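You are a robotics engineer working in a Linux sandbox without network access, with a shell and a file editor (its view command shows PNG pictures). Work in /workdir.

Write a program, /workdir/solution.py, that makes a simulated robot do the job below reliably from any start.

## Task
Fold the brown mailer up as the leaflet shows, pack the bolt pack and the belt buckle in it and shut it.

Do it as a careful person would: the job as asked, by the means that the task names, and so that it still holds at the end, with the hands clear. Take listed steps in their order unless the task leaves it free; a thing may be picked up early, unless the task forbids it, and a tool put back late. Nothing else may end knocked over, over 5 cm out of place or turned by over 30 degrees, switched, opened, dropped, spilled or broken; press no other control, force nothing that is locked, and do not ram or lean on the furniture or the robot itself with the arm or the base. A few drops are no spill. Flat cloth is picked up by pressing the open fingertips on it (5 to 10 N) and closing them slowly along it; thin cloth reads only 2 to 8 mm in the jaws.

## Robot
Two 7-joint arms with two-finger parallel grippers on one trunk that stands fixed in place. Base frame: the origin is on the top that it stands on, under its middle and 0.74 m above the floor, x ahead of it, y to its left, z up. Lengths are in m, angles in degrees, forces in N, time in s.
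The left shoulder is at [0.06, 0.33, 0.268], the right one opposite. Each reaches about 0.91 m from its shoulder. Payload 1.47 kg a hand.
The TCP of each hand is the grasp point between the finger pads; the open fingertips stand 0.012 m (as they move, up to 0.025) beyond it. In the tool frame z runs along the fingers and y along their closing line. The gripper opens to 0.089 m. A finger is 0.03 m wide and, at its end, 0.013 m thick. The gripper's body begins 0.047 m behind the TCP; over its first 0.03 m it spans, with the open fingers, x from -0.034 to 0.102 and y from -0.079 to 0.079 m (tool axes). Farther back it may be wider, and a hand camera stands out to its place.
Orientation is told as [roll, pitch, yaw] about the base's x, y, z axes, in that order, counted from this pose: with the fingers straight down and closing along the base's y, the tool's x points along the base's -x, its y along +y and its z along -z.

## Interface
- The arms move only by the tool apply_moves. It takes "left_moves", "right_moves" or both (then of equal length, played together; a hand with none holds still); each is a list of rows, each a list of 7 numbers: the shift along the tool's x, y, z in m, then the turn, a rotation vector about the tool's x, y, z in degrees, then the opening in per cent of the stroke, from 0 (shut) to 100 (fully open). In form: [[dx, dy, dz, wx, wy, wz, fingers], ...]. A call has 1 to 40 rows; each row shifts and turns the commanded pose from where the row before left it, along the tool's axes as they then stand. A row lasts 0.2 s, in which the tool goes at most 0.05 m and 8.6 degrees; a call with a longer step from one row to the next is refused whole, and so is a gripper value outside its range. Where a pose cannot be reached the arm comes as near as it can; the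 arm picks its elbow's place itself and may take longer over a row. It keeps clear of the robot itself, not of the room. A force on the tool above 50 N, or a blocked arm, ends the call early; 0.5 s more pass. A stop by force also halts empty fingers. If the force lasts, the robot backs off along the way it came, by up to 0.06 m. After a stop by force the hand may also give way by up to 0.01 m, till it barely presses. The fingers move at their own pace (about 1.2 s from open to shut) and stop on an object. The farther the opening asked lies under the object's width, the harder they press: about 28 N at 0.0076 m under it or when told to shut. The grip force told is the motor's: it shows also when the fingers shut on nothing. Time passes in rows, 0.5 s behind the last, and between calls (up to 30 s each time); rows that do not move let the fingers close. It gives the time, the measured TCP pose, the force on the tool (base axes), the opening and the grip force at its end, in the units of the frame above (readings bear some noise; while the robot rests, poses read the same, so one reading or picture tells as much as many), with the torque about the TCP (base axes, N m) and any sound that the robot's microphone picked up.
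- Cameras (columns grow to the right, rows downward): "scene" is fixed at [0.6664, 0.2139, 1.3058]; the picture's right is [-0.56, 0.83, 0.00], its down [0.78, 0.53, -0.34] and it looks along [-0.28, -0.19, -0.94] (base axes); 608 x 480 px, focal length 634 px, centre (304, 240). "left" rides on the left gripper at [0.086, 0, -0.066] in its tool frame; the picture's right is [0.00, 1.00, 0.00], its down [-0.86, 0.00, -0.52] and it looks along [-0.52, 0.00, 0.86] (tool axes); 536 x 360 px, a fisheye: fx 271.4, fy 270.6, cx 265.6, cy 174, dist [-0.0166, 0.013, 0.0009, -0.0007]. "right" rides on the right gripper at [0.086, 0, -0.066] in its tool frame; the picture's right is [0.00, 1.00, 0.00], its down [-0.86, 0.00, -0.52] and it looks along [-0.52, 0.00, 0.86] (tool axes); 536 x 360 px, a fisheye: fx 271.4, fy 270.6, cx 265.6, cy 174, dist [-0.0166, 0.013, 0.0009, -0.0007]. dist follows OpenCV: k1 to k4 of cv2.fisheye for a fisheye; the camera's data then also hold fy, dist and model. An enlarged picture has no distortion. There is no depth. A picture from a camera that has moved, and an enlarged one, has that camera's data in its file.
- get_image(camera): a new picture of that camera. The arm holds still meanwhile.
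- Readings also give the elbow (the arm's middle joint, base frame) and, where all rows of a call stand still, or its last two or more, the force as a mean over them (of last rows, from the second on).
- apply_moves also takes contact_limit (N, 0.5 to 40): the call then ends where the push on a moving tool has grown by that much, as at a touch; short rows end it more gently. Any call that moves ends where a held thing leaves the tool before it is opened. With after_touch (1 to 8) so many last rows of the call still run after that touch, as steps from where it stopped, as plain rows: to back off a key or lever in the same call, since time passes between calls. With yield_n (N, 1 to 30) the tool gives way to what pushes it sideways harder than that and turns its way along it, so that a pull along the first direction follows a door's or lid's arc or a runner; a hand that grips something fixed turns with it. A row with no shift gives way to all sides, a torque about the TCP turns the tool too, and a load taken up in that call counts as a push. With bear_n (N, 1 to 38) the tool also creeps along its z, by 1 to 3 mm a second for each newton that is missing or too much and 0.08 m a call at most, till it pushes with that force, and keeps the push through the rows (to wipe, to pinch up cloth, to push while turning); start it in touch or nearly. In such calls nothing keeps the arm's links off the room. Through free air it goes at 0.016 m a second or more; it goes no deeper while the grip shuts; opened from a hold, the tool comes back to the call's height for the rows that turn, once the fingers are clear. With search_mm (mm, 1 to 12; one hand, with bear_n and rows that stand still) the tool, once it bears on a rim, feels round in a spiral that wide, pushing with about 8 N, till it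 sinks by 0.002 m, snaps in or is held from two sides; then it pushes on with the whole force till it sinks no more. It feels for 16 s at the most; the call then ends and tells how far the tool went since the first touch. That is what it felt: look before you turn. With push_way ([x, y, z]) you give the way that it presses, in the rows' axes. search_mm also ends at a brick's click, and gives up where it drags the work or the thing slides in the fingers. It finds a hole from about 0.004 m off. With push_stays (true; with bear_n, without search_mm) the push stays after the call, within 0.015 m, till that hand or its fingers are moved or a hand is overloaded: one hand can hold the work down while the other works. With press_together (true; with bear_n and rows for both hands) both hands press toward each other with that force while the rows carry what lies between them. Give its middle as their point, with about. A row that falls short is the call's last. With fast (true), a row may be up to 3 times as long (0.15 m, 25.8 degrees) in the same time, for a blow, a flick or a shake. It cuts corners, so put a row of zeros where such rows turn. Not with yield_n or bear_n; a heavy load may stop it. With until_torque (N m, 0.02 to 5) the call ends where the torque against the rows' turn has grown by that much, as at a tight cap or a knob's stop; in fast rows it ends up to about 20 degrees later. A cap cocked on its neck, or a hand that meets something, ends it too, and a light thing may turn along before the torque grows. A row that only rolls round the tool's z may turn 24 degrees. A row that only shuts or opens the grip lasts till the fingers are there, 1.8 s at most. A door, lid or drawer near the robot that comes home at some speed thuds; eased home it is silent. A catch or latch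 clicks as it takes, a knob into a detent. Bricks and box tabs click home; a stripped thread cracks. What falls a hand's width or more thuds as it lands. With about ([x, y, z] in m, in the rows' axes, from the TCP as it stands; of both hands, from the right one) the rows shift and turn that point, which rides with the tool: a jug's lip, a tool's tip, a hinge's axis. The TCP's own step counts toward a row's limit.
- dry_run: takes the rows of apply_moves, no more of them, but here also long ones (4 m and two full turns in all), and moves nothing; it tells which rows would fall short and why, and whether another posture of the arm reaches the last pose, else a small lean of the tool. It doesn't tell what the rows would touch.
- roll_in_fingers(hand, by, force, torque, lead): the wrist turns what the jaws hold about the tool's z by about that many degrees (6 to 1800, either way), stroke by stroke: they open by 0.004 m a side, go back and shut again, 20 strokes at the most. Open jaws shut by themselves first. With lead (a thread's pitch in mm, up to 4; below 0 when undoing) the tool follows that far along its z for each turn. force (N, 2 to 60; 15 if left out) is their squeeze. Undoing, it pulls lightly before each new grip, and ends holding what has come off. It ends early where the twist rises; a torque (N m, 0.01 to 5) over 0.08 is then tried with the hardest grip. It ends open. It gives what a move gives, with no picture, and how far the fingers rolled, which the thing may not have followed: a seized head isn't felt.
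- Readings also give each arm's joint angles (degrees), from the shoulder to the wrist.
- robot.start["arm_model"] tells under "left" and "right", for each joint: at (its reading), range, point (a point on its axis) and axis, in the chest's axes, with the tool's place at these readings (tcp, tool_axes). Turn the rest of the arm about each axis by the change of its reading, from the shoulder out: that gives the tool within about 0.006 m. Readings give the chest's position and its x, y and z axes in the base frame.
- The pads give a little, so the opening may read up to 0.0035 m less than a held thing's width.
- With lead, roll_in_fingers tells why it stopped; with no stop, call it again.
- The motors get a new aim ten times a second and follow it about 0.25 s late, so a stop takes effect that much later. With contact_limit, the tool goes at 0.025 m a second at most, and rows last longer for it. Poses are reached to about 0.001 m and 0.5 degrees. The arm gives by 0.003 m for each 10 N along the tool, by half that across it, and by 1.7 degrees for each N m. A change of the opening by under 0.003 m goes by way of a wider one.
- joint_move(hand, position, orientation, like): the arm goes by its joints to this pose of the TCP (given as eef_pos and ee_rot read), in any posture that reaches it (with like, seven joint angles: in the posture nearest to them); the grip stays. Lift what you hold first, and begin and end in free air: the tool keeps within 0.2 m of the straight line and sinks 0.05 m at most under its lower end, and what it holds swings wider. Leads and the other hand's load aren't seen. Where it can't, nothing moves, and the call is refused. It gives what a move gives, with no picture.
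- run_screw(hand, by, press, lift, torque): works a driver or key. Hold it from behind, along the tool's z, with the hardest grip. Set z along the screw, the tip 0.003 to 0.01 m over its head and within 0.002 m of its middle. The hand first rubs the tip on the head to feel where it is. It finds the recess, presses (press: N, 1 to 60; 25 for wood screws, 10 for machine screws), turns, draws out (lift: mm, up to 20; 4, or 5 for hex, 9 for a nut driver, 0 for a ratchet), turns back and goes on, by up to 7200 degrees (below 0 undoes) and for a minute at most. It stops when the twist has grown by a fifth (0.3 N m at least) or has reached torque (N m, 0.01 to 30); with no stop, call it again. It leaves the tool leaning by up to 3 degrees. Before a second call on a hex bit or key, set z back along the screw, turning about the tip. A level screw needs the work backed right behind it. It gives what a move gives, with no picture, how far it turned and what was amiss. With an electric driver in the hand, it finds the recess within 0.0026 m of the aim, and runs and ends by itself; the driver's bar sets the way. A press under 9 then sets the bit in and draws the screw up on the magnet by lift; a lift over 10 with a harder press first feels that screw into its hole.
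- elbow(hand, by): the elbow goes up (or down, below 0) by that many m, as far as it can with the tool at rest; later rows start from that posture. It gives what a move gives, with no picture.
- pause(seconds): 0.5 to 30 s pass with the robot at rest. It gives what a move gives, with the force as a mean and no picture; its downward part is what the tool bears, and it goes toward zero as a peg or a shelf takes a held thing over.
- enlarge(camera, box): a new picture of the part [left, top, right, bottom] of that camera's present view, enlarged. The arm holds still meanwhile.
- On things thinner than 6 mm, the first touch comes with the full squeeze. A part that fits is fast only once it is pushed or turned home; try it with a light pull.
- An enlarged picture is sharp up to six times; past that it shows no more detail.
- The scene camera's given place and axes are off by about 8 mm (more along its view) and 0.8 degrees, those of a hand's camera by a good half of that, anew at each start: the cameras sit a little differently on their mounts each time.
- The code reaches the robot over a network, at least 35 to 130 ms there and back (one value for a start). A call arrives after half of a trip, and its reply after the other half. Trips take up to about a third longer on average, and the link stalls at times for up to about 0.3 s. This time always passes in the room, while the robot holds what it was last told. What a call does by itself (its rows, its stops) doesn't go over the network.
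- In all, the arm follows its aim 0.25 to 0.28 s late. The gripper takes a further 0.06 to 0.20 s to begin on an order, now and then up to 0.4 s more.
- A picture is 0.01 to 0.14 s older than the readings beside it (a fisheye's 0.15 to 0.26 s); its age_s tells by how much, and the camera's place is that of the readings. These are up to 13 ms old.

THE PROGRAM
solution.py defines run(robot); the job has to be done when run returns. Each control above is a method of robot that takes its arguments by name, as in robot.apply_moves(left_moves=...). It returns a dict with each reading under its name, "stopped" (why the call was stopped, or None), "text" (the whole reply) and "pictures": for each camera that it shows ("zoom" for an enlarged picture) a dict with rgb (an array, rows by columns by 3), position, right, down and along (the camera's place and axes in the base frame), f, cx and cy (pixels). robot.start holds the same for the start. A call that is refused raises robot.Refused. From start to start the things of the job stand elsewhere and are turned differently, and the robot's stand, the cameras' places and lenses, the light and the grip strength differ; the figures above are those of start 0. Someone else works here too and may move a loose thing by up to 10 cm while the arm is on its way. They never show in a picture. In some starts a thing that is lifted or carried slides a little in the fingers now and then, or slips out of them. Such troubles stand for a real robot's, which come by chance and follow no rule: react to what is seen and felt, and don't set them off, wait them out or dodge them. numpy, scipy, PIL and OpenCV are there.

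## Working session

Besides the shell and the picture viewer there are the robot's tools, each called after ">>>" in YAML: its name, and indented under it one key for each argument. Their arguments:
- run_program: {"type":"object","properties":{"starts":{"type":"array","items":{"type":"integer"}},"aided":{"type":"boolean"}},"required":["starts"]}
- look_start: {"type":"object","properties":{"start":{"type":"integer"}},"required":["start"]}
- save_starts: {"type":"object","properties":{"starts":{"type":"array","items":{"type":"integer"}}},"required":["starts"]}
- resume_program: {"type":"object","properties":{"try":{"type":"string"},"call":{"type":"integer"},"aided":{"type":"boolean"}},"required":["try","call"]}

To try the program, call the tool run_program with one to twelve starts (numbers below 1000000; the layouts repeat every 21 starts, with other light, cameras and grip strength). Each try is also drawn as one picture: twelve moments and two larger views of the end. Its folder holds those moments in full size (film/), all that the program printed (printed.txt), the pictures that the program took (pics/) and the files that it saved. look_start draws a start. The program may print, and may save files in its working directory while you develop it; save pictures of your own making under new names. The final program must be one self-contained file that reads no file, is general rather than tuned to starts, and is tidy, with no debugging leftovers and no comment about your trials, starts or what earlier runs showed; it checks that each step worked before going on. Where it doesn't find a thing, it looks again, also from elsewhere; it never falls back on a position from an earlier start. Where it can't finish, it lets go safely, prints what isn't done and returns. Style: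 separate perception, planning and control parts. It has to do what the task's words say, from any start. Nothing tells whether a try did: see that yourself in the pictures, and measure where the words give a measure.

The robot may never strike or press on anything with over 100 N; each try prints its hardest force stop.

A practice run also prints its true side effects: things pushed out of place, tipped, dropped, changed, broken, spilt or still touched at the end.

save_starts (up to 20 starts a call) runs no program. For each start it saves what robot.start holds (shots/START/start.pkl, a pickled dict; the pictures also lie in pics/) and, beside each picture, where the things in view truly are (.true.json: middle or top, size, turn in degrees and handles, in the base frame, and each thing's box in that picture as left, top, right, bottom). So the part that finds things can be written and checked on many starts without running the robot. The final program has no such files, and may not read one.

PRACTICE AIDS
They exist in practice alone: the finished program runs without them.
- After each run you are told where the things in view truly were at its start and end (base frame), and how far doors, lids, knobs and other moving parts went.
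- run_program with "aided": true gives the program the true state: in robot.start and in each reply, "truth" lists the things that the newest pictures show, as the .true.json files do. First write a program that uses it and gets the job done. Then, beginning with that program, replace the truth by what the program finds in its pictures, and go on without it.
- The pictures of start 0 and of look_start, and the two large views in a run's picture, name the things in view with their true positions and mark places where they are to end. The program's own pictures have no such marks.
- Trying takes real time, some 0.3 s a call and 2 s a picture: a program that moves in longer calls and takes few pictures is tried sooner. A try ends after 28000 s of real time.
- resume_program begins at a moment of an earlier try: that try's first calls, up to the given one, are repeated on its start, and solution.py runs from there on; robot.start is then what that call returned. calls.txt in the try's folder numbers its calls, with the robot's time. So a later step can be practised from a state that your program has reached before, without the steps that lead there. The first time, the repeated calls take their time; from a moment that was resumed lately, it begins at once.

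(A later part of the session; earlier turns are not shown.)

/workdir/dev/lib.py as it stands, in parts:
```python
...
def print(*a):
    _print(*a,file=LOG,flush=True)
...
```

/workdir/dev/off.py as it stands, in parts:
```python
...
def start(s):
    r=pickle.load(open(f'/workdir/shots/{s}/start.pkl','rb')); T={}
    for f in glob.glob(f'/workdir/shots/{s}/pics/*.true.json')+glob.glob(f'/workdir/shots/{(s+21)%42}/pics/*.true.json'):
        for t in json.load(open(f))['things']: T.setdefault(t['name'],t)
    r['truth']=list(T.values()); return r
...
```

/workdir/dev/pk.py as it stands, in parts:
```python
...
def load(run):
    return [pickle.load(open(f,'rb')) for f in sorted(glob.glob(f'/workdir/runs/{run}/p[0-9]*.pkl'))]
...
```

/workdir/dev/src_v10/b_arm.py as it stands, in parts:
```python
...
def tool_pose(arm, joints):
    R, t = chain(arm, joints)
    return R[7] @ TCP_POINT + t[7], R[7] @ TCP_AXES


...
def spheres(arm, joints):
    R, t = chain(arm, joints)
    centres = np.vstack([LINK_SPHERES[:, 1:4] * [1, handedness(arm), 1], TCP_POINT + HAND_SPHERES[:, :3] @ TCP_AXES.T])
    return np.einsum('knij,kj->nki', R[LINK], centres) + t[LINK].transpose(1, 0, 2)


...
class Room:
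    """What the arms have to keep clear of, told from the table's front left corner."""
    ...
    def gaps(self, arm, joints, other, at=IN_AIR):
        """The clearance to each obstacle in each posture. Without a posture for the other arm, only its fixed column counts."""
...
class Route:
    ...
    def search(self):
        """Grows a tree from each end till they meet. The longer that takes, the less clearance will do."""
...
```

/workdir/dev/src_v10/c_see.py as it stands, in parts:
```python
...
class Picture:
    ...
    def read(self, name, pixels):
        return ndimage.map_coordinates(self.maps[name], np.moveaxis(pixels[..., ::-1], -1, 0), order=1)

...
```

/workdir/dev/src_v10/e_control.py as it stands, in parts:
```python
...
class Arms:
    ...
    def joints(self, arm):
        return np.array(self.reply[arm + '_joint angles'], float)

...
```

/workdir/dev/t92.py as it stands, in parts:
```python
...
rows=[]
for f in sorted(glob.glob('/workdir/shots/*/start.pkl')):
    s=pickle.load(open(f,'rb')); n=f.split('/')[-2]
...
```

```bash
cd /workdir; cp -r src dev/src_v11; head -50 runs/073_start125/log.txt | cut -c1-230; grep -n -B6 -A4 "TROUBLE.*blocked" runs/073_start125/log.txt | cut -c1-230; head -20 runs/073_start125/joints.txt; grep -n "CORNER" dev/*.py | head -2 | cut -c1-420
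```

```text
STEP 0 measuring the table t0 
  t2 r prepare pictures<measure_table [  77  -58  -45  151    8   59 -147]
  t8 r prepare pictures<calibrate [ 26 -40  17 138  11  81  38]
  t12 r prepare pictures<calibrate [  0 -43  46 129  29  85 134]
  t16 r prepare pictures<calibrate [ 12   0  55 106   0  75  67]
  t20 r prepare pictures<calibrate [ 33 -21  28 124  10  75 -42]
   fit p05 mailer 0.84 [ 1.7 -1.9 -8.9 -1.4 12.   9.8]
 SEEN p05 [  0.2625   0.0644 102.9459] err [ 1.5  0.4 -0.1]  
STEP 1 looking round t21 room 0.370 0.542
  t26 r prepare park<survey [ -4 -16  -1 128   0  68  -5]
   ROUTE l 0.013 6 [-132.   43.   94.   96.  -43.   88.  145.] [ -4. -51.  36. 137.  27.  88.  20.]
   STOP stopped (left hand): the force on the tool passed its limit at 61 N (the readings are from after the stop); the commanded pose is now the measured one
   SWING Trouble('the left arm was stopped on its way: stopped (left hand): the force on the tool passed its limit at 61 N (the readings are from after the stop); the commanded pose is now the measured one')
   OFF t52 l way [-146.  -56.   23.  145.    7.   24.  111.] [-134.  -75.   -4.  130.    4.   71.   95.] [-146.  -56.   23.  145.    8.   24.  111.] moved 0.240 gap 0.046 #1 odd 0
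  t52 l prepare pictures<calibrate the left arm was stopped on its way: stopped (left hand): the force on the tool passed its limit at 61 N (the readings are from after the stop); the commanded pose is now the measured one
 SEEN p05 [  0.2625   0.0644 102.9459] err [ 1.5  0.4 -0.1]  the left arm was stopped on its way: stopped (left hand): the force on the tool passed its limit at 61 N (the readings are from after the stop); the commanded pose is no
TROUBLE Trouble('the left arm was stopped on its way: stopped (left hand): the force on the tool passed its limit at 61 N (the readings are from after the stop); the commanded pose is now the measured one')
DROPS 2
  t55 r withdraw<recover  F[0 0 0] w0.0887  
  t58 l withdraw<recover  F[ 0  1 -1] w0.0886  
STEP 1 looking round t58 room 0.370 0.542
  t59 r prepare park<survey [ -4 -16  -1 128   0  68  -5]
   STOP stopped (left hand): the force on the tool passed its limit at 50 N (the readings are from after the stop); the commanded pose is now the measured one
   SWING Trouble('the left arm was stopped on its way: stopped (left hand): the force on the tool passed its limit at 50 N (the readings are from after the stop); the commanded pose is now the measured one')
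   OFF t70 l way [-123.  -62.    7.   95.  -71.   49.  138.] [-89. -64.  59. 107. -38.  79.  74.] [-93. -57.  14.  95. -97.  74. 139.] moved 0.577 gap 0.031 #8 odd 19
  t70 l prepare pictures<calibrate the left arm was stopped on its way: stopped (left hand): the force on the tool passed its limit at 50 N (the readings are from after the stop); the commanded pose is now the measured one
 SEEN p05 [  0.2625   0.0644 102.9459] err [ 1.5  0.4 -0.1]  the left arm was stopped on its way: stopped (left hand): the force on the tool passed its limit at 50 N (the readings are from after the stop); the commanded pose is no
TROUBLE Trouble('the left arm was stopped on its way: stopped (left hand): the force on the tool passed its limit at 50 N (the readings are from after the stop); the commanded pose is now the measured one')
  t72 r withdraw<recover  F[1 0 0] w0.0887  
  t75 l withdraw<recover  F[0 0 0] w0.0887  
STEP 1 looking round t75 room 0.370 0.542
  t76 r prepare park<survey [ -4 -16  -1 128   0  68  -4]
  t81 l prepare pictures<calibrate [ 17 -43  24 138  16  82  32]
  t85 l prepare pictures<calibrate [  1 -43  45 129  29  85 134]
  t89 l prepare pictures<calibrate [ 13   0  54 106   1  74  66]
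  t93 l prepare pictures<calibrate [ 34 -20  27 123  10  75 -42]
   fit p09 mailer 0.84 [ 6.  -2.9 -4.6  2.3 -4.2  3.4]
 SEEN p09 [  0.2629   0.0631 102.9709] err [ 1.9 -0.9 -0. ]  
  t99 l prepare park<find_item [ -3 -16  -1 128   0  68  -4]
  t102 r prepare pictures<find_item [  20  -32  -22  144    0   87 -104]
   fit p10 bolt pack 1.00 
 SEEN p10 bolt pack [  0.1159  -0.1741 289.2606] 0.0 [0] err [ 0.9 -0.1 -0.7] True
  t107 r prepare park<find_item [  4 -16  -7 128  -2  68  -2]
  t110 l prepare pictures<find_item [  19  -35  -28  145   -3   87 -100]
   fit p11 belt buckle 0.94 
 SEEN p11 belt buckle [  0.1897   0.4164 341.96  ] 0.0 [0] err [ 1.7 -0.6 -0. ] True
  t115 l prepare park<survey [  6 -16  -9 128  -3  68  -2]
STEP 2 folding the front wall t115 
  t117 r prepare pictures<find_mailer [ 10 -41  16 151  46  69 -35]
   fit p12 mailer 0.96 
461- SEEN p52 [  0.2913   0.0099 -60.5439] err [ 2.3  1.9 -0.5] fw=89/89 bw=85/85 l=-33/? tf=59/? rfe=90/90 rbe=90/? row=90/90 rwt=90/92 riw=90/87 lfe=90/90 lbe=90/90 low=90/90 lwt=90/92 liw=90/87 llw=91/94 
462-  t1033 l let_go<make_room  F[ 1  0 -1] w0.0027 pack[0.313, -0.011, 0.015]y-154t1 buckle[0.179, 0.079, 0.011]y-130t0 M0.290,0.008,-60 tilt1  
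463-  t1035 l let_go<make_room  F[ 1 -1  0] w0.0559 pack[0.313, -0.011, 0.012]y-154t0 M0.289,0.008,-60  
464-   STOP stopped in row 4 (left hand): the arm was blocked (upper arm on something outside); the commanded pose is now the measured one
465-  t1038 l let_go<make_room  F[0 1 0] w0.0559 M0.289,0.008,-60  the left arm did not get through: stopped in row 4 (left hand): the arm was blocked (upper arm on something outside); the commanded pose is now the measured one
466-   DEV [ -45.   78.   94.  165. -105.   72. -116.] [ -52.   82.  116.  168.  -83.   78. -120.] [ -69.   47.  128.  168.  -69.   44. -126.] J4max 168
467:TROUBLE Trouble('the left arm did not get through: stopped in row 4 (left hand): the arm was blocked (upper arm on something outside); the commanded pose is now the measured one')
468-  t1048 l prepare park<recover [-126   22  139  126  -15   72   20]
469-  t1048 r prepare pictures<find_mailer [ -28  -30   27  148   57   82 -126]
470-   fit p53 mailer 0.93 
471-   fit p53 mailer 0.94 
J r 1 11.9 18.0 26.5 94.2 -8.5 69.7 -139.7 77.8 -58.5 -45.1 151.2 7.8 58.6 -146.6 77.4 -58.1 -44.7 151.2 8.3 58.6 -147.1 0.003 0.042 2.5
J r 1 77.3 -58.0 -44.5 151.1 8.3 58.6 -147.1 27.9 -40.0 16.1 138.4 10.4 80.6 38.7 26.1 -40.1 17.3 138.3 11.2 80.8 37.8 0.006 0.031 8.3
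J r 1 26.2 -40.1 17.3 138.3 11.2 80.8 37.7 0.6 -42.9 45.4 129.0 29.1 84.8 134.3 0.1 -43.0 45.8 128.9 29.3 85.0 134.0 0.002 0.062 12.2
J r 1 0.1 -43.0 45.7 128.9 29.3 85.0 133.9 15.0 -0.6 51.9 105.9 0.5 74.5 66.8 12.4 -0.1 54.7 105.6 0.1 74.8 67.0 0.004 0.079 15.5
J r 1 12.4 -0.3 54.7 105.7 0.3 74.7 67.0 35.2 -20.2 26.6 123.4 9.2 75.0 -42.0 33.4 -20.6 28.1 123.5 9.9 74.8 -42.5 0.004 0.100 19.6
J r 1 33.4 -20.5 28.1 123.5 9.8 74.9 -42.4 -5.1 -16.3 0.7 128.0 0.2 68.3 -4.6 -4.0 -16.1 -0.6 127.9 0.2 68.3 -4.6 0.002 0.095 26.5
J l 0 -131.5 43.0 93.6 96.3 -43.0 87.8 145.4 -132.1 9.6 43.8 102.7 -58.7 -27.6 112.9 -130.9 9.5 42.5 102.4 -59.3 -27.5 113.6 0.002 0.017 45.9
J l 0 -130.9 9.5 42.5 102.4 -59.3 -27.5 113.6 -146.9 -56.3 23.9 144.7 8.9 24.0 110.1 -145.8 -55.9 23.1 145.0 7.4 23.5 111.0 0.006 0.036 48.0
J l 0 -145.8 -55.9 23.1 145.0 7.4 23.5 111.0 -134.4 -75.3 -3.7 130.3 4.1 71.2 94.5 -146.0 -56.1 23.3 145.1 7.6 23.5 110.9 0.240 0.046 52.5
J r 1 -4.0 -16.8 -0.6 115.7 0.0 81.2 -4.7 -4.0 -16.3 -0.4 128.0 -0.1 68.3 -4.3 -3.8 -16.2 -0.6 128.0 0.1 68.3 -4.6 0.001 0.123 59.0
J l 0 -142.0 -68.6 20.1 143.4 7.2 38.2 111.0 -156.2 -72.8 2.1 126.7 12.5 80.1 114.5 -153.6 -73.0 1.9 127.1 10.6 79.3 116.3 0.013 0.047 64.3
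J l 0 -153.6 -73.0 1.9 127.1 10.6 79.3 116.3 -122.8 -62.5 6.6 95.7 -71.8 48.9 137.7 -123.1 -62.3 6.7 95.4 -71.3 49.0 137.5 0.002 0.076 66.7
J l 0 -123.1 -62.3 6.7 95.4 -71.3 49.0 137.5 -89.3 -63.9 58.8 107.4 -38.5 79.0 74.3 -92.7 -57.2 14.2 94.7 -97.1 73.5 139.2 0.577 0.031 69.5
J r 1 -3.8 -17.1 -0.6 115.6 0.1 81.5 -4.4 -3.8 -16.3 -0.5 128.0 -0.2 68.3 -4.3 -3.7 -16.0 -0.7 127.9 0.0 68.3 -4.5 0.002 0.122 75.9
J l 0 -95.9 -62.0 23.7 99.7 -92.5 81.2 140.4 -60.7 -46.8 43.9 114.1 -70.2 80.9 115.4 -61.0 -47.2 44.0 114.6 -70.2 80.3 115.5 0.003 0.033 78.7
J l 1 -61.0 -47.2 44.0 114.6 -70.2 80.3 115.5 15.3 -43.0 24.7 138.0 16.7 82.6 31.7 16.7 -42.6 23.9 138.1 16.2 82.4 32.3 0.005 0.047 81.3
J l 1 16.6 -42.6 23.8 138.1 16.1 82.4 32.4 0.6 -42.9 45.4 129.0 29.1 84.8 134.3 0.6 -43.2 45.4 129.1 29.2 84.8 134.0 0.002 0.057 85.4
J l 1 0.6 -43.1 45.4 129.2 29.2 84.8 133.9 15.0 -0.6 51.9 105.9 0.5 74.5 66.8 12.9 -0.5 54.0 105.9 0.6 74.5 66.5 0.003 0.078 88.7
J l 1 12.9 -0.5 54.0 105.9 0.6 74.4 66.8 35.2 -20.2 26.6 123.4 9.2 75.0 -42.0 34.3 -20.3 27.3 123.4 9.6 75.0 -42.2 0.002 0.101 92.8
J l 1 34.3 -20.3 27.3 123.5 9.6 74.9 -42.3 -1.7 -16.3 -2.4 128.0 -0.7 68.2 -3.8 -3.1 -16.5 -1.0 128.3 -0.2 67.9 -4.0 0.003 0.099 99.4
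dev/fake.py:24:        r=start(st); s.C=CORNER[st%21]; m=truth(r,'brown mailer'); pose=pose or (*m['centre'][:2],m['yaw']); s.physics=physics; s.things=[t for t in r['truth'] if t['name'] in('bolt pack','belt buckle')]
dev/kin.py:19:CORNER={0:(.36,.49),1:(.31,.39),3:(.31,.39),6:(.31,.39),5:(.36,.39),10:(.36,.39),**{k:(.36,.44) for k in(2,4,7,8,18)},**{k:(.36,.49) for k in(13,15,16)},**{k:(.36,.54) for k in(9,11,12,14,17,19)}}
```

```bash
cd /workdir; grep -A45 "STEP 15" runs/073_start127/log.txt | cut -c1-200 | head -48; sed -n 150,260p src/b_arm.py
```

```text
STEP 15 packing the belt buckle t790 
  t794 r prepare park<find_item [  7 -16   0 126   0  70   7]
  t798 l prepare pictures<find_item [  12  -48   47  143   29  100 -145]
   fit p40 belt buckle 0.95 
 SEEN p40 belt buckle [  0.0428   0.1869 123.9777] 0.0 [0] err [-1.2 -0.1  1. ] True
  t811 l prepare park<prepare_past [-66 -29  51 126  23  75 -24]
  t825 r go_to<prepare  F[ 0 -1  0] w0.0739 M0.261,-0.075,-57  
  t825 r prepare prepare_past<hover [ 16  20  72 134 -15  24 -27]
   fit p41 belt buckle 0.43 
TROUBLE Trouble('the belt buckle is no longer where it was')
  t837 r prepare pictures<find_mailer [ -6 -42  28 139  30  81  88]
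   fit p42 mailer 0.94 
   fit p42 mailer 0.94 
   fit p42 mailer 0.94 
 SEEN p42 [  0.2612  -0.0743 -57.1629] err [ 0.2  0.7 -0.2] fw=90/90 bw=85/85 l=-32/-33 tf=59/61 rfe=90/90 rbe=90/90 row=90/90 rwt=90/91 riw=90/88 lfe=90/? lbe=90/? low=90/? lwt=90/92 liw=90/? llw=95/
STEP 15 packing the belt buckle t838 
  t842 r prepare park<find_item [ -7 -16  13 127   4  69   4]
  t845 l prepare pictures<find_item [  11  -47   47  142   29  100 -144]
   fit p43 belt buckle 0.94 
 SEEN p43 belt buckle [  0.0431   0.1868 124.3627] 0.0 [0] err [-0.9 -0.2  1.4] True
  t857 l prepare park<prepare_past [-65 -29  51 126  23  75 -24]
  t868 r prepare prepare_past<hover [ 15  20  72 133 -16  25 -27]
   fit p44 belt buckle 0.44 
TROUBLE Trouble('the belt buckle is no longer where it was')
  t879 r prepare pictures<find_mailer [ -6 -42  28 138  30  81  88]
   fit p45 mailer 0.94 
   fit p45 mailer 0.94 
   fit p45 mailer 0.94 
 SEEN p45 [  0.2611  -0.0744 -57.1733] err [ 0.1  0.6 -0.2] fw=90/90 bw=85/85 l=-32/-33 tf=59/61 rfe=90/90 rbe=90/90 row=90/90 rwt=90/91 riw=90/88 lfe=90/? lbe=90/? low=90/? lwt=90/92 liw=90/? llw=96/
STEP 15 packing the belt buckle t880 
  t883 r prepare park<find_item [ -6 -16  12 127   4  69   4]
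  t887 l prepare pictures<find_item [  11  -47   47  142   29  100 -144]
   fit p46 belt buckle 0.95 
 SEEN p46 belt buckle [  0.0428   0.1868 124.2169] 0.0 [0] err [-1.2 -0.2  1.2] True
  t899 l prepare park<prepare_past [-66 -28  51 125  23  75 -24]
  t908 r prepare prepare_past<hover [ 16  20  72 133 -15  25 -27]
   fit p47 belt buckle 0.40 
TROUBLE Trouble('the belt buckle is no longer where it was')
  t920 r prepare pictures<find_mailer [ -6 -42  28 138  30  80  88]
   fit p48 mailer 0.95 
   fit p48 mailer 0.96 
   fit p48 mailer 0.96 
 SEEN p48 [  0.2612  -0.0744 -57.1837] err [ 0.2  0.6 -0.2] fw=90/90 bw=85/85 l=-32/-33 tf=59/61 rfe=90/90 rbe=90/90 row=90/90 rwt=90/91 riw=90/88 lfe=90/? lbe=90/? low=90/? lwt=90/92 liw=90/? llw=94/
STEP 15 packing the belt buckle t920 
  t924 r prepare park<find_item [ -6 -16  12 127   4  69   4]
  t927 l prepare pictures<find_item [  11  -47   47  142   29  100 -144]
   fit p49 belt buckle 0.95 
 SEEN p49 belt buckle [  0.0431   0.1867 124.2887] 0.0 [0] err [-0.9 -0.3  1.3] True
    shoulder = np.hypot(track[..., 1], np.abs(track[..., 2]) - 90) - 12
    slack = np.min([slack.min(2), shoulder, track[..., 3] - 15, np.abs(track[..., 5])], (0, 1))
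    return np.minimum(np.minimum(gap, .0016 * slack), .04)


def oddness(arm, joints):
    """Grows, in degrees, as postures come near those that the robot replaces by others when it is sent there."""
    q = np.atleast_2d(joints)
    R, t = chain(arm, q)
    to_wrist = R[5] @ JOINT_POINTS[5] + t[5] - SHOULDER[arm]
    to_wrist /= np.linalg.norm(to_wrist, axis=1, keepdims=True)
    elbow_drop = np.hypot(*to_wrist.T[:2]) - np.cross(to_wrist, R[3][:, :, 1])[:, 2]
    wrist_slack = np.minimum(q - JOINT_LOW, JOINT_HIGH - q)[:, 4:].min(1)
    return np.maximum([40 * (elbow_drop - .2), 25 - wrist_slack, 18 - np.abs(q[:, 5]), 45 - q[:, 3]], 0).sum(0)


def best_postures(room, arm, paths, now, other, at, tries=140):
    """(comfort, index of the path, first posture) for ways to work along one of the paths, the best first."""
    seeds = np.random.default_rng(0).uniform([-90, -50, -90, 60, -170, -70, -150], [110, 80, 150, 160, 170, 130, 150], (tries, 7))
    seeds[:tries // 2, 4] *= .35
    seeds[:tries // 2, 5] = 65
    seeds[0] = now
    found = []
    for index, path in enumerate(paths):
        first, good = solve(arm, path[0], seeds, 30)
        if good.any():
            track, good = follow(arm, first[good], path)
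            track = track[:, good]
            if good.any():
                scores = comfort(room, arm, track, other, at)
                costs = 2.5e-5 * np.linalg.norm(track[0] - now, axis=1) + 2e-4 * oddness(arm, track[0]) - scores
                found += [(cost, score, index, first) for cost, score, first in zip(costs, scores, track[0])]
    return [way[1:] for way in sorted(found, key=itemgetter(0))]


class Route:
    """Straight joint moves that take an arm clear of everything from one posture to another."""

    def __init__(self, room, arm, start, goal, other):
        self.room, self.arm, self.other = room, arm, other
        self.ends = np.array([start, goal])
        self.end_gaps = room.gaps(arm, self.ends, other)[:, None]
        self.rng, self.wanted = np.random.default_rng(0), .027
        way = [start, goal] if self.free(start, goal)[0] else self.search()
        self.waypoints = self.shortened(self.smoothed(self.shortened(way)))[1:] if way else []

    def clearance(self, a, b):
        """The least clearance of each move from a to b. What is near at the route's ends counts only if it stays near."""
        lines = np.linspace(np.atleast_2d(a), np.atleast_2d(b), int(np.abs(b - a).max() / 3) + 3)
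        postures = lines.reshape(-1, 7)
        tcp = tool_pose(self.arm, postures)[0].reshape(len(lines), -1, 3)
        direct = np.linalg.norm(tcp - np.linspace(tcp[0], tcp[-1], len(tcp)), axis=2) < .17
        high = tcp[..., 2] > np.minimum(tcp[0, :, 2], tcp[-1, :, 2]) - .04
        gaps = self.room.gaps(self.arm, postures, self.other)
        gaps[gaps > (self.end_gaps - .002 + .0004 * cdist(postures, self.ends, 'chebyshev')).min(2)] = 1
        return np.where(direct & high, gaps.min(0).reshape(len(lines), -1), -1).min(0)

    def free(self, a, b):
        return self.clearance(a, b) > self.wanted

    def search(self):
        """Grows a tree from each end till they meet. The longer that takes, the less clearance will do."""
        rng, branches = self.rng, [[[end]] for end in self.ends]
        for self.wanted in np.interp(range(500), (120, 300), (.027, .013)):
            grown, far = sorted(branches, key=len)
            tips, far_tips = (np.array([branch[-1] for branch in tree]) for tree in (grown, far))
            aims = np.r_[rng.choice(tips, 20), rng.choice(far_tips, 10)] + rng.normal(size=(30, 7)) * rng.uniform(5, 100, (30, 1))
            aims = np.clip(aims, JOINT_LOW + 8, JOINT_HIGH - 8)
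            nearest = cdist(aims * LEVERAGE, tips * LEVERAGE).argmin(1)
            steps = aims - tips[nearest]
            new = tips[nearest] + steps * np.minimum(1, rng.uniform(5, 24, (30, 1)) / np.abs(steps).max(1, keepdims=True))
            good = self.free(tips[nearest], new)
            grown += [grown[i] + [tip] for i, tip in zip(nearest[good], new[good])]
            if good.any():
                apart = cdist(new[good] * LEVERAGE, far_tips * LEVERAGE)
                i, j = np.unravel_index(apart.argmin(), apart.shape)
                link = np.linspace(new[good][i], far_tips[j], int(apart.min() / 30) + 2)
                if self.free(link[:-1], link[1:]).all():
                    return (grown[i - len(apart)] + list(link[1:-1]) + far[j][::-1])[::1 if grown is branches[0] else -1]
        return None

    def shortened(self, way):
        short, i = way[:1], 0
        while i < len(way) - 1:
            i = next(j for j in range(len(way) - 1, i, -1) if j == i + 1 or self.free(way[i], way[j])[0])
            short.append(way[i])
        return short

    def smoothed(self, way):
        """The way with its corners moved to where the legs are short and well clear, and the postures plain."""
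        for spread, i in product((25, 18, 12, 12, 8, 5), range(1, len(way) - 1)):
            if oddness(self.arm, way[i]) < 1 and self.clearance(np.array(way[i - 1:i + 1]), np.array(way[i:i + 2])).min() > .045:
                continue
            steps = self.rng.normal(size=(30, 7)) * spread / LEVERAGE * (self.rng.random((30, 7)) < .5)
            tries = np.clip(np.vstack([way[i], way[i] + steps]), JOINT_LOW + 8, JOINT_HIGH - 8)
            length = sum(np.linalg.norm((tries - way[k]) * LEVERAGE, axis=1) for k in (i - 1, i + 1))
            clear = np.minimum(self.clearance(way[i - 1], tries), self.clearance(tries, way[i + 1]))
            cost = length + 4 * oddness(self.arm, tries) - 4000 * np.minimum(clear, .05)
            way[i] = tries[np.where(clear > self.wanted, cost, np.inf).argmin()]
        return way


def robot_spheres(reading):
    """Spheres that cover both arms and their fingers, as the readings tell them."""
    centres, radii = [], []
    for arm in OTHER:
        joints, half = reading[arm + '_joint angles'], reading[arm + '_gripper_width'] / 2 + .008
        (p,), (R,) = tool_pose(arm, joints)
        centres += [spheres(arm, joints)[0], p + np.array([(0, y, z) for y in (-half, half) for z in (.008, -.02)]) @ R.T]
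        radii += [RADIUS + .004, np.full(4, .021)]
    return np.concatenate(centres), np.concatenate(radii)
```

```bash
cd /workdir; export OMP_NUM_THREADS=1 OPENBLAS_NUM_THREADS=1; head -12 dev/t37.py | cut -c1-220; cat > dev/t120.py <<'EOF'
import glob,pickle,re
exec(''.join(open(f).read() for f in sorted(glob.glob('/workdir/src/[a-f]_*.py'))))
np.set_printoptions(precision=3,suppress=True,linewidth=200)
room=Room(.37,.542)
L=[l.split() for l in open('runs/073_start125/joints.txt') if l.startswith('J l')][:8]
for l in L:
    q0,q1,q=np.array(l[3:24],float).reshape(3,7)
    for n,x in (('from',q0),('to',q1),('got',q)):
        (p,),(R,)=tool_pose('left',x); print(n,x.round(),'tcp',p,'z',R[:,2].round(2),'x',R[:,0].round(2),'elbow',spheres('left',x)[0,14])
    T=np.linspace(q0,q1,7); print('   tcp path',[tuple(p.round(2).tolist()) for p in tool_pose('left',T)[0]]); print('   gaps',room.gaps('left',np.linspace(q0,q1,30),None).min(1))
EOF
python dev/t120.py; sed -n 18,34p runs/073_start125/calls.txt
```

```text
# map of direct packing feasibility
exec(open("/workdir/dev/off.py").read()); exec(open("/workdir/dev/fake.py").read()); import time
from multiprocessing import Pool
def setup(xe,ye,shift,s=14):
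    R=Fake(s,physics=False); job=Job(R); job.arms.room=Room(xe,ye); job.shift=shift; job.side=1; M=job.mailer
    M.put(work_place(job.room,1,shift))
    for k in PANELS:
        if k!='floor': M[k]=90
    M['back'],M['lid'],M['tuck'],M['wing',1],M['wing',-1]=84,-38,62,0,96; M.fixed={('outer',1),('outer',-1)}; job.mind(); return job
def direct(job,item,u):
    out=[]
    for arm in OTHER:
from [-132.   43.   94.   96.  -43.   88.  145.] tcp [0.285 0.795 0.281] z [-0.  0. -1.] x [-1.  0.  0.] elbow [-0.023  0.501  0.498]
to [-132.   10.   44.  103.  -59.  -28.  113.] tcp [0.198 0.968 0.553] z [ 0.42  0.91 -0.03] x [-0.82  0.39  0.42] elbow [0.049 0.418 0.553]
got [-131.   10.   42.  102.  -59.  -28.  114.] tcp [0.198 0.968 0.553] z [ 0.42  0.91 -0.03] x [-0.82  0.39  0.42] elbow [0.05  0.418 0.553]
   tcp path [(0.28, 0.79, 0.28), (0.29, 0.87, 0.28), (0.28, 0.93, 0.31), (0.26, 0.98, 0.36), (0.24, 1.01, 0.42), (0.22, 1.0, 0.49), (0.2, 0.97, 0.55)]
   gaps [0.033 0.097 0.039 0.017 0.069 0.19  0.174 0.738 0.292 0.438 0.374 0.295 0.421 1.029 0.222 0.189 0.53 ]
from [-131.   10.   42.  102.  -59.  -28.  114.] tcp [0.198 0.968 0.553] z [ 0.42  0.91 -0.03] x [-0.82  0.39  0.42] elbow [0.05  0.418 0.553]
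to [-147.  -56.   24.  145.    9.   24.  110.] tcp [-0.143  0.679  0.505] z [-0.68  0.61 -0.41] x [-0.62 -0.78 -0.13] elbow [0.267 0.242 0.464]
got [-146.  -56.   23.  145.    7.   24.  111.] tcp [-0.144  0.679  0.504] z [-0.68  0.61 -0.41] x [-0.62 -0.77 -0.13] elbow [0.264 0.239 0.466]
   tcp path [(0.2, 0.97, 0.55), (0.13, 0.96, 0.56), (0.06, 0.94, 0.56), (-0.02, 0.89, 0.56), (-0.08, 0.83, 0.55), (-0.12, 0.75, 0.53), (-0.14, 0.68, 0.51)]
   gaps [0.037 0.047 0.148 0.078 0.034 0.12  0.182 0.606 0.175 0.316 0.467 0.306 0.402 0.929 0.139 0.19  0.45 ]
from [-146.  -56.   23.  145.    7.   24.  111.] tcp [-0.144  0.679  0.504] z [-0.68  0.61 -0.41] x [-0.62 -0.77 -0.13] elbow [0.264 0.239 0.466]
to [-134.  -75.   -4.  130.    4.   71.   94.] tcp [-0.092  0.475  0.569] z [-0.5   0.64 -0.58] x [-0.69 -0.7  -0.18] elbow [0.261 0.149 0.394]
got [-146.  -56.   23.  145.    8.   24.  111.] tcp [-0.143  0.679  0.504] z [-0.68  0.61 -0.41] x [-0.62 -0.77 -0.13] elbow [0.265 0.239 0.465]
   tcp path [(-0.14, 0.68, 0.5), (-0.14, 0.65, 0.52), (-0.13, 0.62, 0.54), (-0.12, 0.59, 0.55), (-0.11, 0.55, 0.56), (-0.1, 0.51, 0.57), (-0.09, 0.47, 0.57)]
   gaps [0.064 0.042 0.147 0.077 0.035 0.12  0.245 0.492 0.116 0.241 0.466 0.242 0.364 0.784 0.139 0.208 0.318]
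from [-142.  -69.   20.  143.    7.   38.  111.] tcp [-0.09   0.631  0.537] z [-0.68  0.61 -0.41] x [-0.62 -0.77 -0.13] elbow [0.285 0.201 0.414]
to [-156.  -73.    2.  127.   12.   80.  114.] tcp [-0.092  0.465  0.555] z [-0.56  0.46 -0.68] x [-0.21 -0.88 -0.43] elbow [0.311 0.243 0.404]
got [-154.  -73.    2.  127.   11.   79.  116.] tcp [-0.092  0.465  0.555] z [-0.57  0.47 -0.68] x [-0.21 -0.88 -0.43] elbow [0.307 0.232 0.403]
   tcp path [(-0.09, 0.63, 0.54), (-0.1, 0.6, 0.54), (-0.11, 0.58, 0.55), (-0.11, 0.55, 0.55), (-0.11, 0.52, 0.55), (-0.1, 0.49, 0.55), (-0.09, 0.46, 0.55)]
   gaps [0.06  0.049 0.18  0.11  0.047 0.143 0.241 0.564 0.176 0.276 0.491 0.251 0.359 0.749 0.145 0.199 0.397]
from [-154.  -73.    2.  127.   11.   79.  116.] tcp [-0.092  0.465  0.555] z [-0.57  0.47 -0.68] x [-0.21 -0.88 -0.43] elbow [0.307 0.232 0.403]
to [-123.  -62.    7.   96.  -72.   49.  138.] tcp [-0.014  0.339  0.949] z [-0.86  0.15  0.49] x [-0.24 -0.96 -0.13] elbow [0.21  0.145 0.448]
got [-123.  -62.    7.   95.  -71.   49.  138.] tcp [-0.014  0.34   0.949] z [-0.86  0.15  0.49] x [-0.24 -0.96 -0.13] elbow [0.211 0.146 0.448]
   tcp path [(-0.09, 0.46, 0.55), (-0.11, 0.44, 0.61), (-0.11, 0.42, 0.68), (-0.11, 0.4, 0.75), (-0.09, 0.38, 0.82), (-0.05, 0.36, 0.89), (-0.01, 0.34, 0.95)]
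   gaps [0.157 0.105 0.222 0.168 0.078 0.144 0.206 0.496 0.075 0.254 0.543 0.25  0.359 0.749 0.179 0.2   0.346]
from [-123.  -62.    7.   95.  -71.   49.  138.] tcp [-0.014  0.34   0.949] z [-0.86  0.15  0.49] x [-0.24 -0.96 -0.13] elbow [0.211 0.146 0.448]
to [-89. -64.  59. 107. -38.  79.  74.] tcp [0.386 0.433 0.619] z [-0.35  0.93  0.1 ] x [ 0.01 -0.1   0.99] elbow [0.112 0.071 0.406]
got [-93. -57.  14.  95. -97.  74. 139.] tcp [-0.014  0.341  0.949] z [-0.86  0.16  0.49] x [-0.25 -0.96 -0.12] elbow [0.103 0.11  0.465]
   tcp path [(-0.01, 0.34, 0.95), (0.05, 0.41, 0.92), (0.12, 0.45, 0.88), (0.19, 0.48, 0.83), (0.27, 0.48, 0.77), (0.33, 0.47, 0.7), (0.39, 0.43, 0.62)]
   gaps [0.051 0.246 0.283 0.323 0.064 0.245 0.117 0.466 0.051 0.223 0.537 0.281 0.467 0.791 0.208 0.2   0.307]
from [-96. -62.  24. 100. -92.  81. 140.] tcp [0.055 0.328 0.91 ] z [-0.86  0.15  0.49] x [-0.24 -0.96 -0.13] elbow [0.124 0.095 0.441]
to [-61. -47.  44. 114. -70.  81. 115.] tcp [0.333 0.473 0.697] z [-0.23  0.95  0.22] x [-0.52 -0.31  0.8 ] elbow [0.008 0.133 0.486]
got [-61. -47.  44. 115. -70.  80. 116.] tcp [0.334 0.473 0.695] z [-0.23  0.95  0.23] x [-0.52 -0.31  0.8 ] elbow [0.008 0.132 0.485]
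   tcp path [(0.05, 0.33, 0.91), (0.09, 0.38, 0.89), (0.13, 0.43, 0.86), (0.18, 0.46, 0.83), (0.23, 0.48, 0.79), (0.28, 0.48, 0.74), (0.33, 0.47, 0.7)]
   gaps [0.057 0.298 0.34  0.344 0.057 0.228 0.074 0.492 0.033 0.231 0.612 0.288 0.497 0.832 0.205 0.198 0.344]
from [-61. -47.  44. 115. -70.  80. 116.] tcp [0.334 0.473 0.695] z [-0.23  0.95  0.23] x [-0.52 -0.31  0.8 ] elbow [0.008 0.132 0.485]
to [ 15. -43.  25. 138.  17.  83.  32.] tcp [0.245 0.11  0.297] z [-0.  0. -1.] x [ 1.  0. -0.] elbow [-0.116  0.336  0.509]
got [ 17. -43.  24. 138.  16.  82.  32.] tcp [0.244 0.109 0.297] z [-0. -0. -1.] x [ 1. -0. -0.] elbow [-0.113  0.341  0.511]
   tcp path [(0.33, 0.47, 0.7), (0.35, 0.46, 0.61), (0.37, 0.41, 0.53), (0.38, 0.35, 0.45), (0.36, 0.27, 0.38), (0.31, 0.19, 0.33), (0.25, 0.11, 0.3)]
   gaps [0.129 0.163 0.188 0.178 0.13  0.147 0.047 0.519 0.067 0.22  0.344 0.226 0.218 0.389 0.155 0.183 0.335]
18 48.0 s joint_move
19 50.4 s joint_move
20 52.5 s joint_move
21 55.1 s apply_moves
22 57.7 s apply_moves
23 59.0 s joint_move
24 64.3 s joint_move
25 66.7 s joint_move
26 68.3 s joint_move
27 69.5 s joint_move
28 72.1 s apply_moves
29 74.7 s apply_moves
30 75.9 s joint_move
31 78.7 s joint_move
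32 81.3 s joint_move
33 82.3 s pause
34 82.5 s get_image
```

>>> look_start:
  start: 125

```text
t: 0.0
left_eef_pos: [0.2844, 0.7949, 0.2817]
left_ee_rot: [0.0, 0.0, 0.0]
left_ft_force: [0.7, -0.4, -0.7]
left_wrist_torque: [0.03, -0.01, 0.02]
left_gripper_width: 0.0889
left_grasp_force: 0.0
left_joint angles: [-131.5, 43.1, 93.7, 96.3, -43.1, 87.9, 145.4]
left_elbow: [-0.0304, 0.5136, 0.4827]
right_eef_pos: [0.5184, -0.0141, 0.2387]
right_ee_rot: [0.0, 0.0, 0.0]
right_ft_force: [-0.3, 0.3, -0.3]
right_wrist_torque: [-0.01, -0.01, 0.01]
right_gripper_width: 0.0887
right_grasp_force: 0.0
right_joint angles: [11.9, 18.0, 26.5, 94.2, -8.5, 69.7, -139.7]
right_elbow: [0.1883, -0.2797, 0.533]
chest position: [-0.0, 0.0, 0.2681]
chest axes: [[1.0, -0.0002, 0.0], [0.0002, 1.0, 0.0], [0.0, 0.0, 1.0]]
pictures: runs/074_start125/pics/000_scene.png, runs/074_start125/pics/000_right.png, runs/074_start125/pics/000_left.png
```

View /workdir/runs/074_start125/pics/000_scene.png

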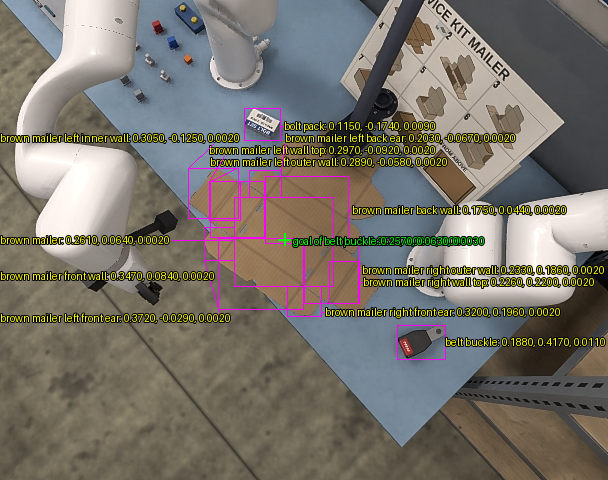

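View /workdir/runs/073_start125/film.png

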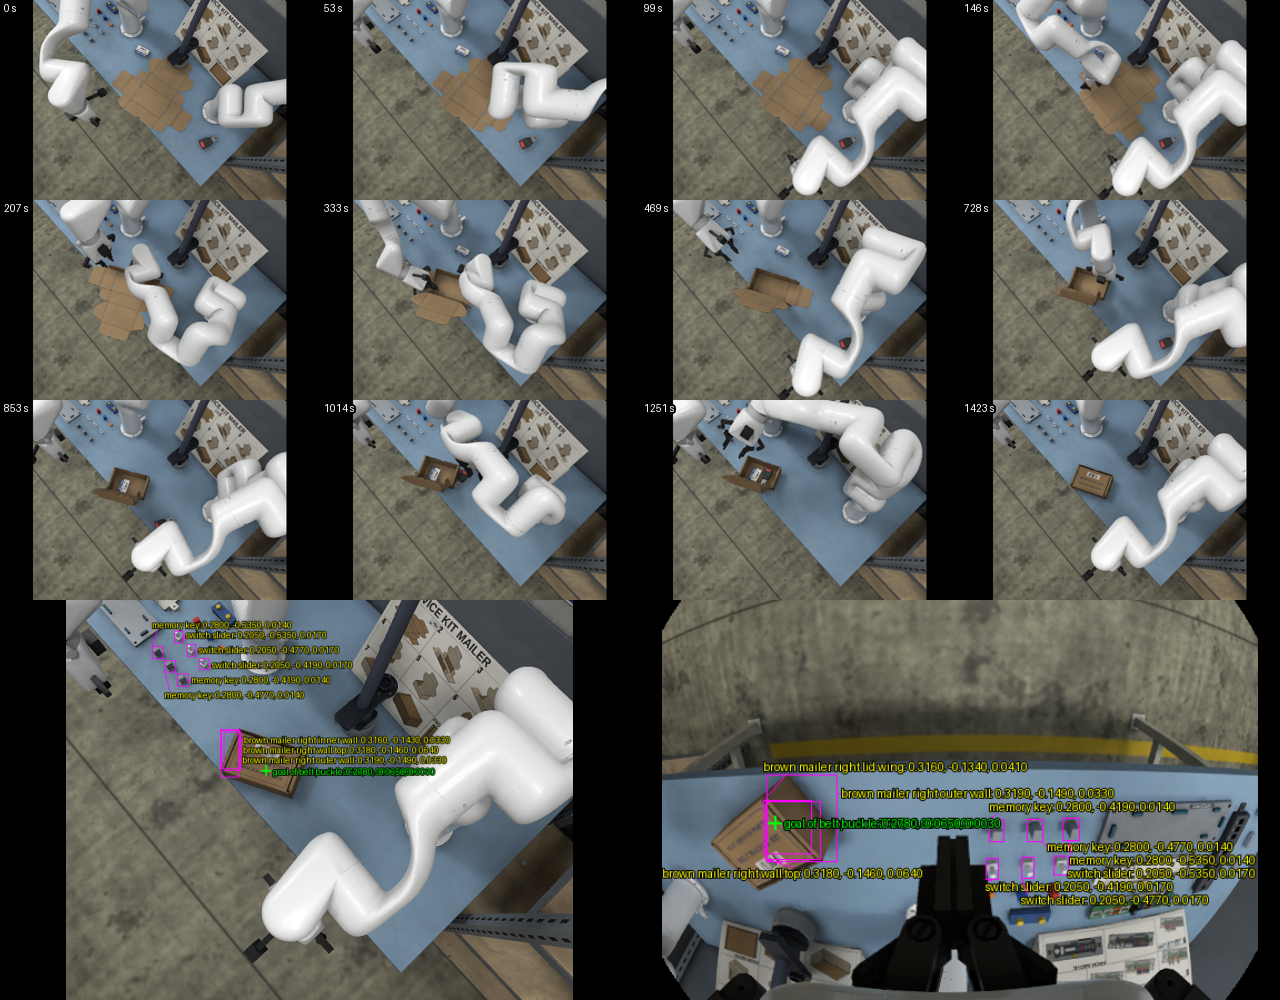

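```bash
cd /workdir; export OMP_NUM_THREADS=1 OPENBLAS_NUM_THREADS=1; cat > dev/t121.py <<'EOF'
import glob,pickle,re,os
exec(''.join(open(f).read() for f in sorted(glob.glob('/workdir/src/[a-f]_*.py'))))
np.set_printoptions(precision=3,suppress=True,linewidth=200)
S={}
for f in glob.glob('shots/*/start.pkl'):
    r=pickle.load(open(f,'rb')); S[int(f.split('/')[1])]=(np.array(r['left_joint angles']),'')
for f in sorted(glob.glob('runs/*_start*/joints.txt')):
    L=[l.split() for l in open(f) if l.startswith('J l')]
    s=int(re.search(r'start(\d+)',f)[1]); log=open(f.replace('joints','log')).read()
    if L and float(L[0][-1])<80 and 'RESUMED' not in log:
        part=log.split('STEP 2')[0]; S[s]=(np.array(L[0][3:10],float),S.get(s,(0,''))[1]+' '+f[5:8]+':'+''.join(re.findall(r'ROUTE l (\S+ \d)',part))+(' STOP' if 'STOP' in part else '')+(' OFF' if 'OFF' in part else ''))
pickle.dump({k:v[0] for k,v in S.items()},open('dev/leftq.pkl','wb'))
print(len(S))
for s in sorted(S,key=lambda s:(s%21,s)):
    q,n=S[s]; p=tool_pose('left',q)[0][0]; e=spheres('left',q)[0,14]
    if p[1]>.52 or 'STOP' in n or 'OFF' in n or '0.0' in n: print(s%21,s,q.round(),'tcp',p.round(2),'elbow',e.round(2),n)
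EOF
python dev/t121.py | cut -c1-170
```

```text
185
1 106 [  44.    3.    5.  104.   -0.   72. -132.] tcp [ 0.39 -0.04  0.28] elbow [0.09 0.27 0.56]  070: OFF 071: OFF 072: OFF
1 127 [  41.   19.    6.   87.   -2.   75. -132.] tcp [ 0.46 -0.08  0.27] elbow [0.15 0.22 0.53]  073: OFF
4 109 [  45.  -18.   -8.  122.   -3.   76. -142.] tcp [0.38 0.11 0.31] elbow [0.02 0.35 0.56]  070: OFF 071: OFF 072: OFF
5 110 [  13.  -12.   24.  119.    5.   72. -145.] tcp [0.39 0.06 0.29] elbow [0.03 0.3  0.56]  070: OFF 071: OFF 072: OFF
7 112 [  46.   -9.  -17.  118.   -3.   71. -150.] tcp [0.44 0.13 0.28] elbow [0.06 0.32 0.57]  070: OFF 071: OFF 072: OFF
9 5028 [-62. -16. -17. 114.  -5.  81. 103.] tcp [0.12 0.73 0.34] elbow [0.05 0.3  0.57] 
9 5049 [-129.   57.  102.   95.  -55.   98.  152.] tcp [0.28 0.79 0.28] elbow [-0.05  0.54  0.46] 
9 5070 [-74. -15.  -7. 110.  -2.  84. 100.] tcp [0.12 0.73 0.36] elbow [0.07 0.3  0.57] 
9 5091 [-132.   45.   88.  105.  -46.   78.  147.] tcp [0.28 0.79 0.21] elbow [-0.03  0.51  0.49] 
10 115 [  26.    5.    5.  105.   -0.   70. -149.] tcp [0.49 0.08 0.27] elbow [0.12 0.28 0.56]  070: OFF 071: OFF 072: OFF
11 5009 [-139.   55.  101.   95.  -54.   96.  142.] tcp [0.2  0.83 0.28] elbow [-0.08  0.51  0.46] 
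12 12 [ 47. -28. -95.  90. -28.  88. 132.] tcp [0.26 0.81 0.33] elbow [0.01 0.46 0.53] 
12 33 [-135.   40.   92.   97.  -41.   86.  140.] tcp [0.26 0.81 0.28] elbow [-0.03  0.49  0.5 ] 
12 75 [-67. -16. -15. 113.  -4.  82.  99.] tcp [0.1  0.73 0.34] elbow [0.06 0.3  0.57]  062:0.025 6 OFF
12 96 [-88. -15.   2. 116.   1.  80.  95.] tcp [0.1  0.73 0.33] elbow [0.08 0.3  0.56]  064: OFF
12 117 [-66. -16. -16. 116.  -4.  80.  99.] tcp [0.1  0.73 0.33] elbow [0.05 0.3  0.57]  071:0.022 5 OFF 072:0.024 7 OFF
12 5010 [-135.   41.   92.   96.  -42.   87.  141.] tcp [0.26 0.81 0.28] elbow [-0.03  0.49  0.5 ] 
12 5031 [-50. -18. -30. 118.  -9.  78. 103.] tcp [0.1  0.73 0.32] elbow [0.03 0.31 0.56] 
12 5052 [-83. -13.  -2. 102.  -0.  91.  96.] tcp [0.1  0.73 0.4 ] elbow [0.08 0.31 0.57] 
12 5073 [-65. -16. -17. 118.  -5.  77. 100.] tcp [0.1  0.73 0.32] elbow [0.05 0.3  0.57] 
12 5094 [-72. -16. -11. 115.  -3.  80.  98.] tcp [0.1  0.73 0.34] elbow [0.06 0.3  0.57] 
13 97 [  49.  -31.  -27.  127.  -14.   81. -152.] tcp [0.39 0.25 0.32] elbow [-0.    0.41  0.55]  064: OFF
13 118 [  51.  -26.  -29.  133.  -13.   71. -151.] tcp [0.4  0.23 0.27] elbow [0.02 0.4  0.56]  070: OFF 071: OFF 072: OFF
14 35 [-35. -20. -37. 111. -12.  85. 111.] tcp [0.13 0.72 0.36] elbow [0.01 0.32 0.56] 
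14 77 [-102.   48.   64.   39.  -45.  108.  115.] tcp [0.17 0.94 0.35] elbow [0.07 0.56 0.46]  062:0.013 7 OFF
14 5033 [-130.   44.   94.   96.  -44.   89.  148.] tcp [0.3  0.79 0.28] elbow [-0.02  0.51  0.49] 
14 5096 [ 49. -41. -89.  85. 139. -95. -43.] tcp [0.13 0.72 0.33] elbow [-0.01  0.5   0.5 ] 
15 99 [  40.   -9.  -12.  123.   -2.   66. -152.] tcp [0.44 0.14 0.25] elbow [0.06 0.32 0.57]  064: OFF
15 120 [  45.  -19.   -9.  122.   -3.   76. -143.] tcp [0.38 0.11 0.31] elbow [0.02 0.35 0.56]  073: OFF
16 16 [-40. -18. -29. 117.  -9.  78. 114.] tcp [0.17 0.71 0.32] elbow [0.03 0.31 0.56] 
16 37 [ -7.  39. -92.  94.  39.  89.  79.] tcp [0.21 0.82 0.3 ] elbow [0.25 0.41 0.48] 
16 79 [-39. -16. -28. 105.  -8.  90. 114.] tcp [0.17 0.71 0.39] elbow [0.03 0.32 0.56]  062:0.026 6 STOP OFF
16 100 [  50.  -31.  -28.  129.  -14.   79. -152.] tcp [0.39 0.25 0.31] elbow [-0.    0.41  0.55]  064: OFF
16 5014 [ -8.  40. -94.  91.  40.  92.  79.] tcp [0.21 0.82 0.32] elbow [0.25 0.41 0.48] 
16 5056 [ -6.  39. -90.  98.  39.  84.  79.] tcp [0.21 0.82 0.27] elbow [0.25 0.4  0.48] 
16 5077 [-11.  40. -96.  84.  41.  98.  79.] tcp [0.21 0.82 0.36] elbow [0.25 0.42 0.48] 
16 5098 [ -5.  40. -89. 101.  40.  81.  79.] tcp [0.21 0.82 0.25] elbow [0.26 0.4  0.48] 
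17 17 [  1.  33. -89.  86.  33.  93.  94.] tcp [0.29 0.79 0.35] elbow [0.24 0.38 0.5 ] 
17 38 [-128.   56.  101.   97.  -55.   95.  154.] tcp [0.29 0.79 0.27] elbow [-0.04  0.54  0.45] 
17 80 [-130.   44.   94.   96.  -44.   88.  147.] tcp [0.29 0.79 0.28] elbow [-0.02  0.51  0.5 ]  062:0.013 8
17 101 [-130.   44.   94.   96.  -44.   88.  147.] tcp [0.29 0.79 0.28] elbow [-0.02  0.51  0.5 ]  064:0.021 7 OFF
17 122 [-175.  -35.   92.   97.   36.   83.   92.] tcp [0.3  0.79 0.28] elbow [0.25 0.37 0.5 ]  073:
17 5015 [  1.  35. -91.  86.  35.  94.  93.] tcp [0.29 0.79 0.35] elbow [0.24 0.38 0.5 ] 
17 5036 [-46. -17. -28. 110.  -8.  85. 107.] tcp [0.13 0.72 0.36] elbow [0.03 0.31 0.56] 
17 5057 [-48. -16. -26. 104.  -7.  90. 106.] tcp [0.13 0.72 0.4 ] elbow [0.04 0.32 0.57] 
17 5078 [-49. -16. -26. 109.  -7.  86. 106.] tcp [0.13 0.72 0.37] elbow [0.04 0.31 0.56] 
18 81 [  28.   -2.    3.  118.    0.   64. -149.] tcp [0.45 0.09 0.23] elbow [0.08 0.29 0.56]  062: OFF
18 123 [  40.  -21.   -5.  126.   -2.   75. -145.] tcp [0.37 0.13 0.3 ] elbow [0.01 0.35 0.56]  073: OFF
20 20 [-73. -14.  -7. 105.  -2.  89. 100.] tcp [0.12 0.73 0.39] elbow [0.07 0.31 0.57] 
20 83 [-64. -16. -15. 117.  -4.  78. 102.] tcp [0.12 0.73 0.32] elbow [0.05 0.3  0.57]  062: OFF
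20 104 [-50. -17. -27. 116.  -8.  80. 106.] tcp [0.12 0.73 0.33] elbow [0.03 0.31 0.56] 
20 125 [-132.   43.   94.   96.  -43.   88.  145.] tcp [0.28 0.79 0.28] elbow [-0.02  0.5   0.5 ]  073:0.013 6 STOP OFF
20 5018 [-68. -16. -11. 116.  -3.  80. 101.] tcp [0.12 0.73 0.33] elbow [0.06 0.3  0.57] 
20 5060 [-51. -16. -25. 105.  -7.  89. 105.] tcp [0.12 0.73 0.39] elbow [0.04 0.31 0.57] 
20 5081 [-132.   43.   94.   96.  -43.   88.  145.] tcp [0.28 0.79 0.28] elbow [-0.02  0.5   0.5 ] 
```

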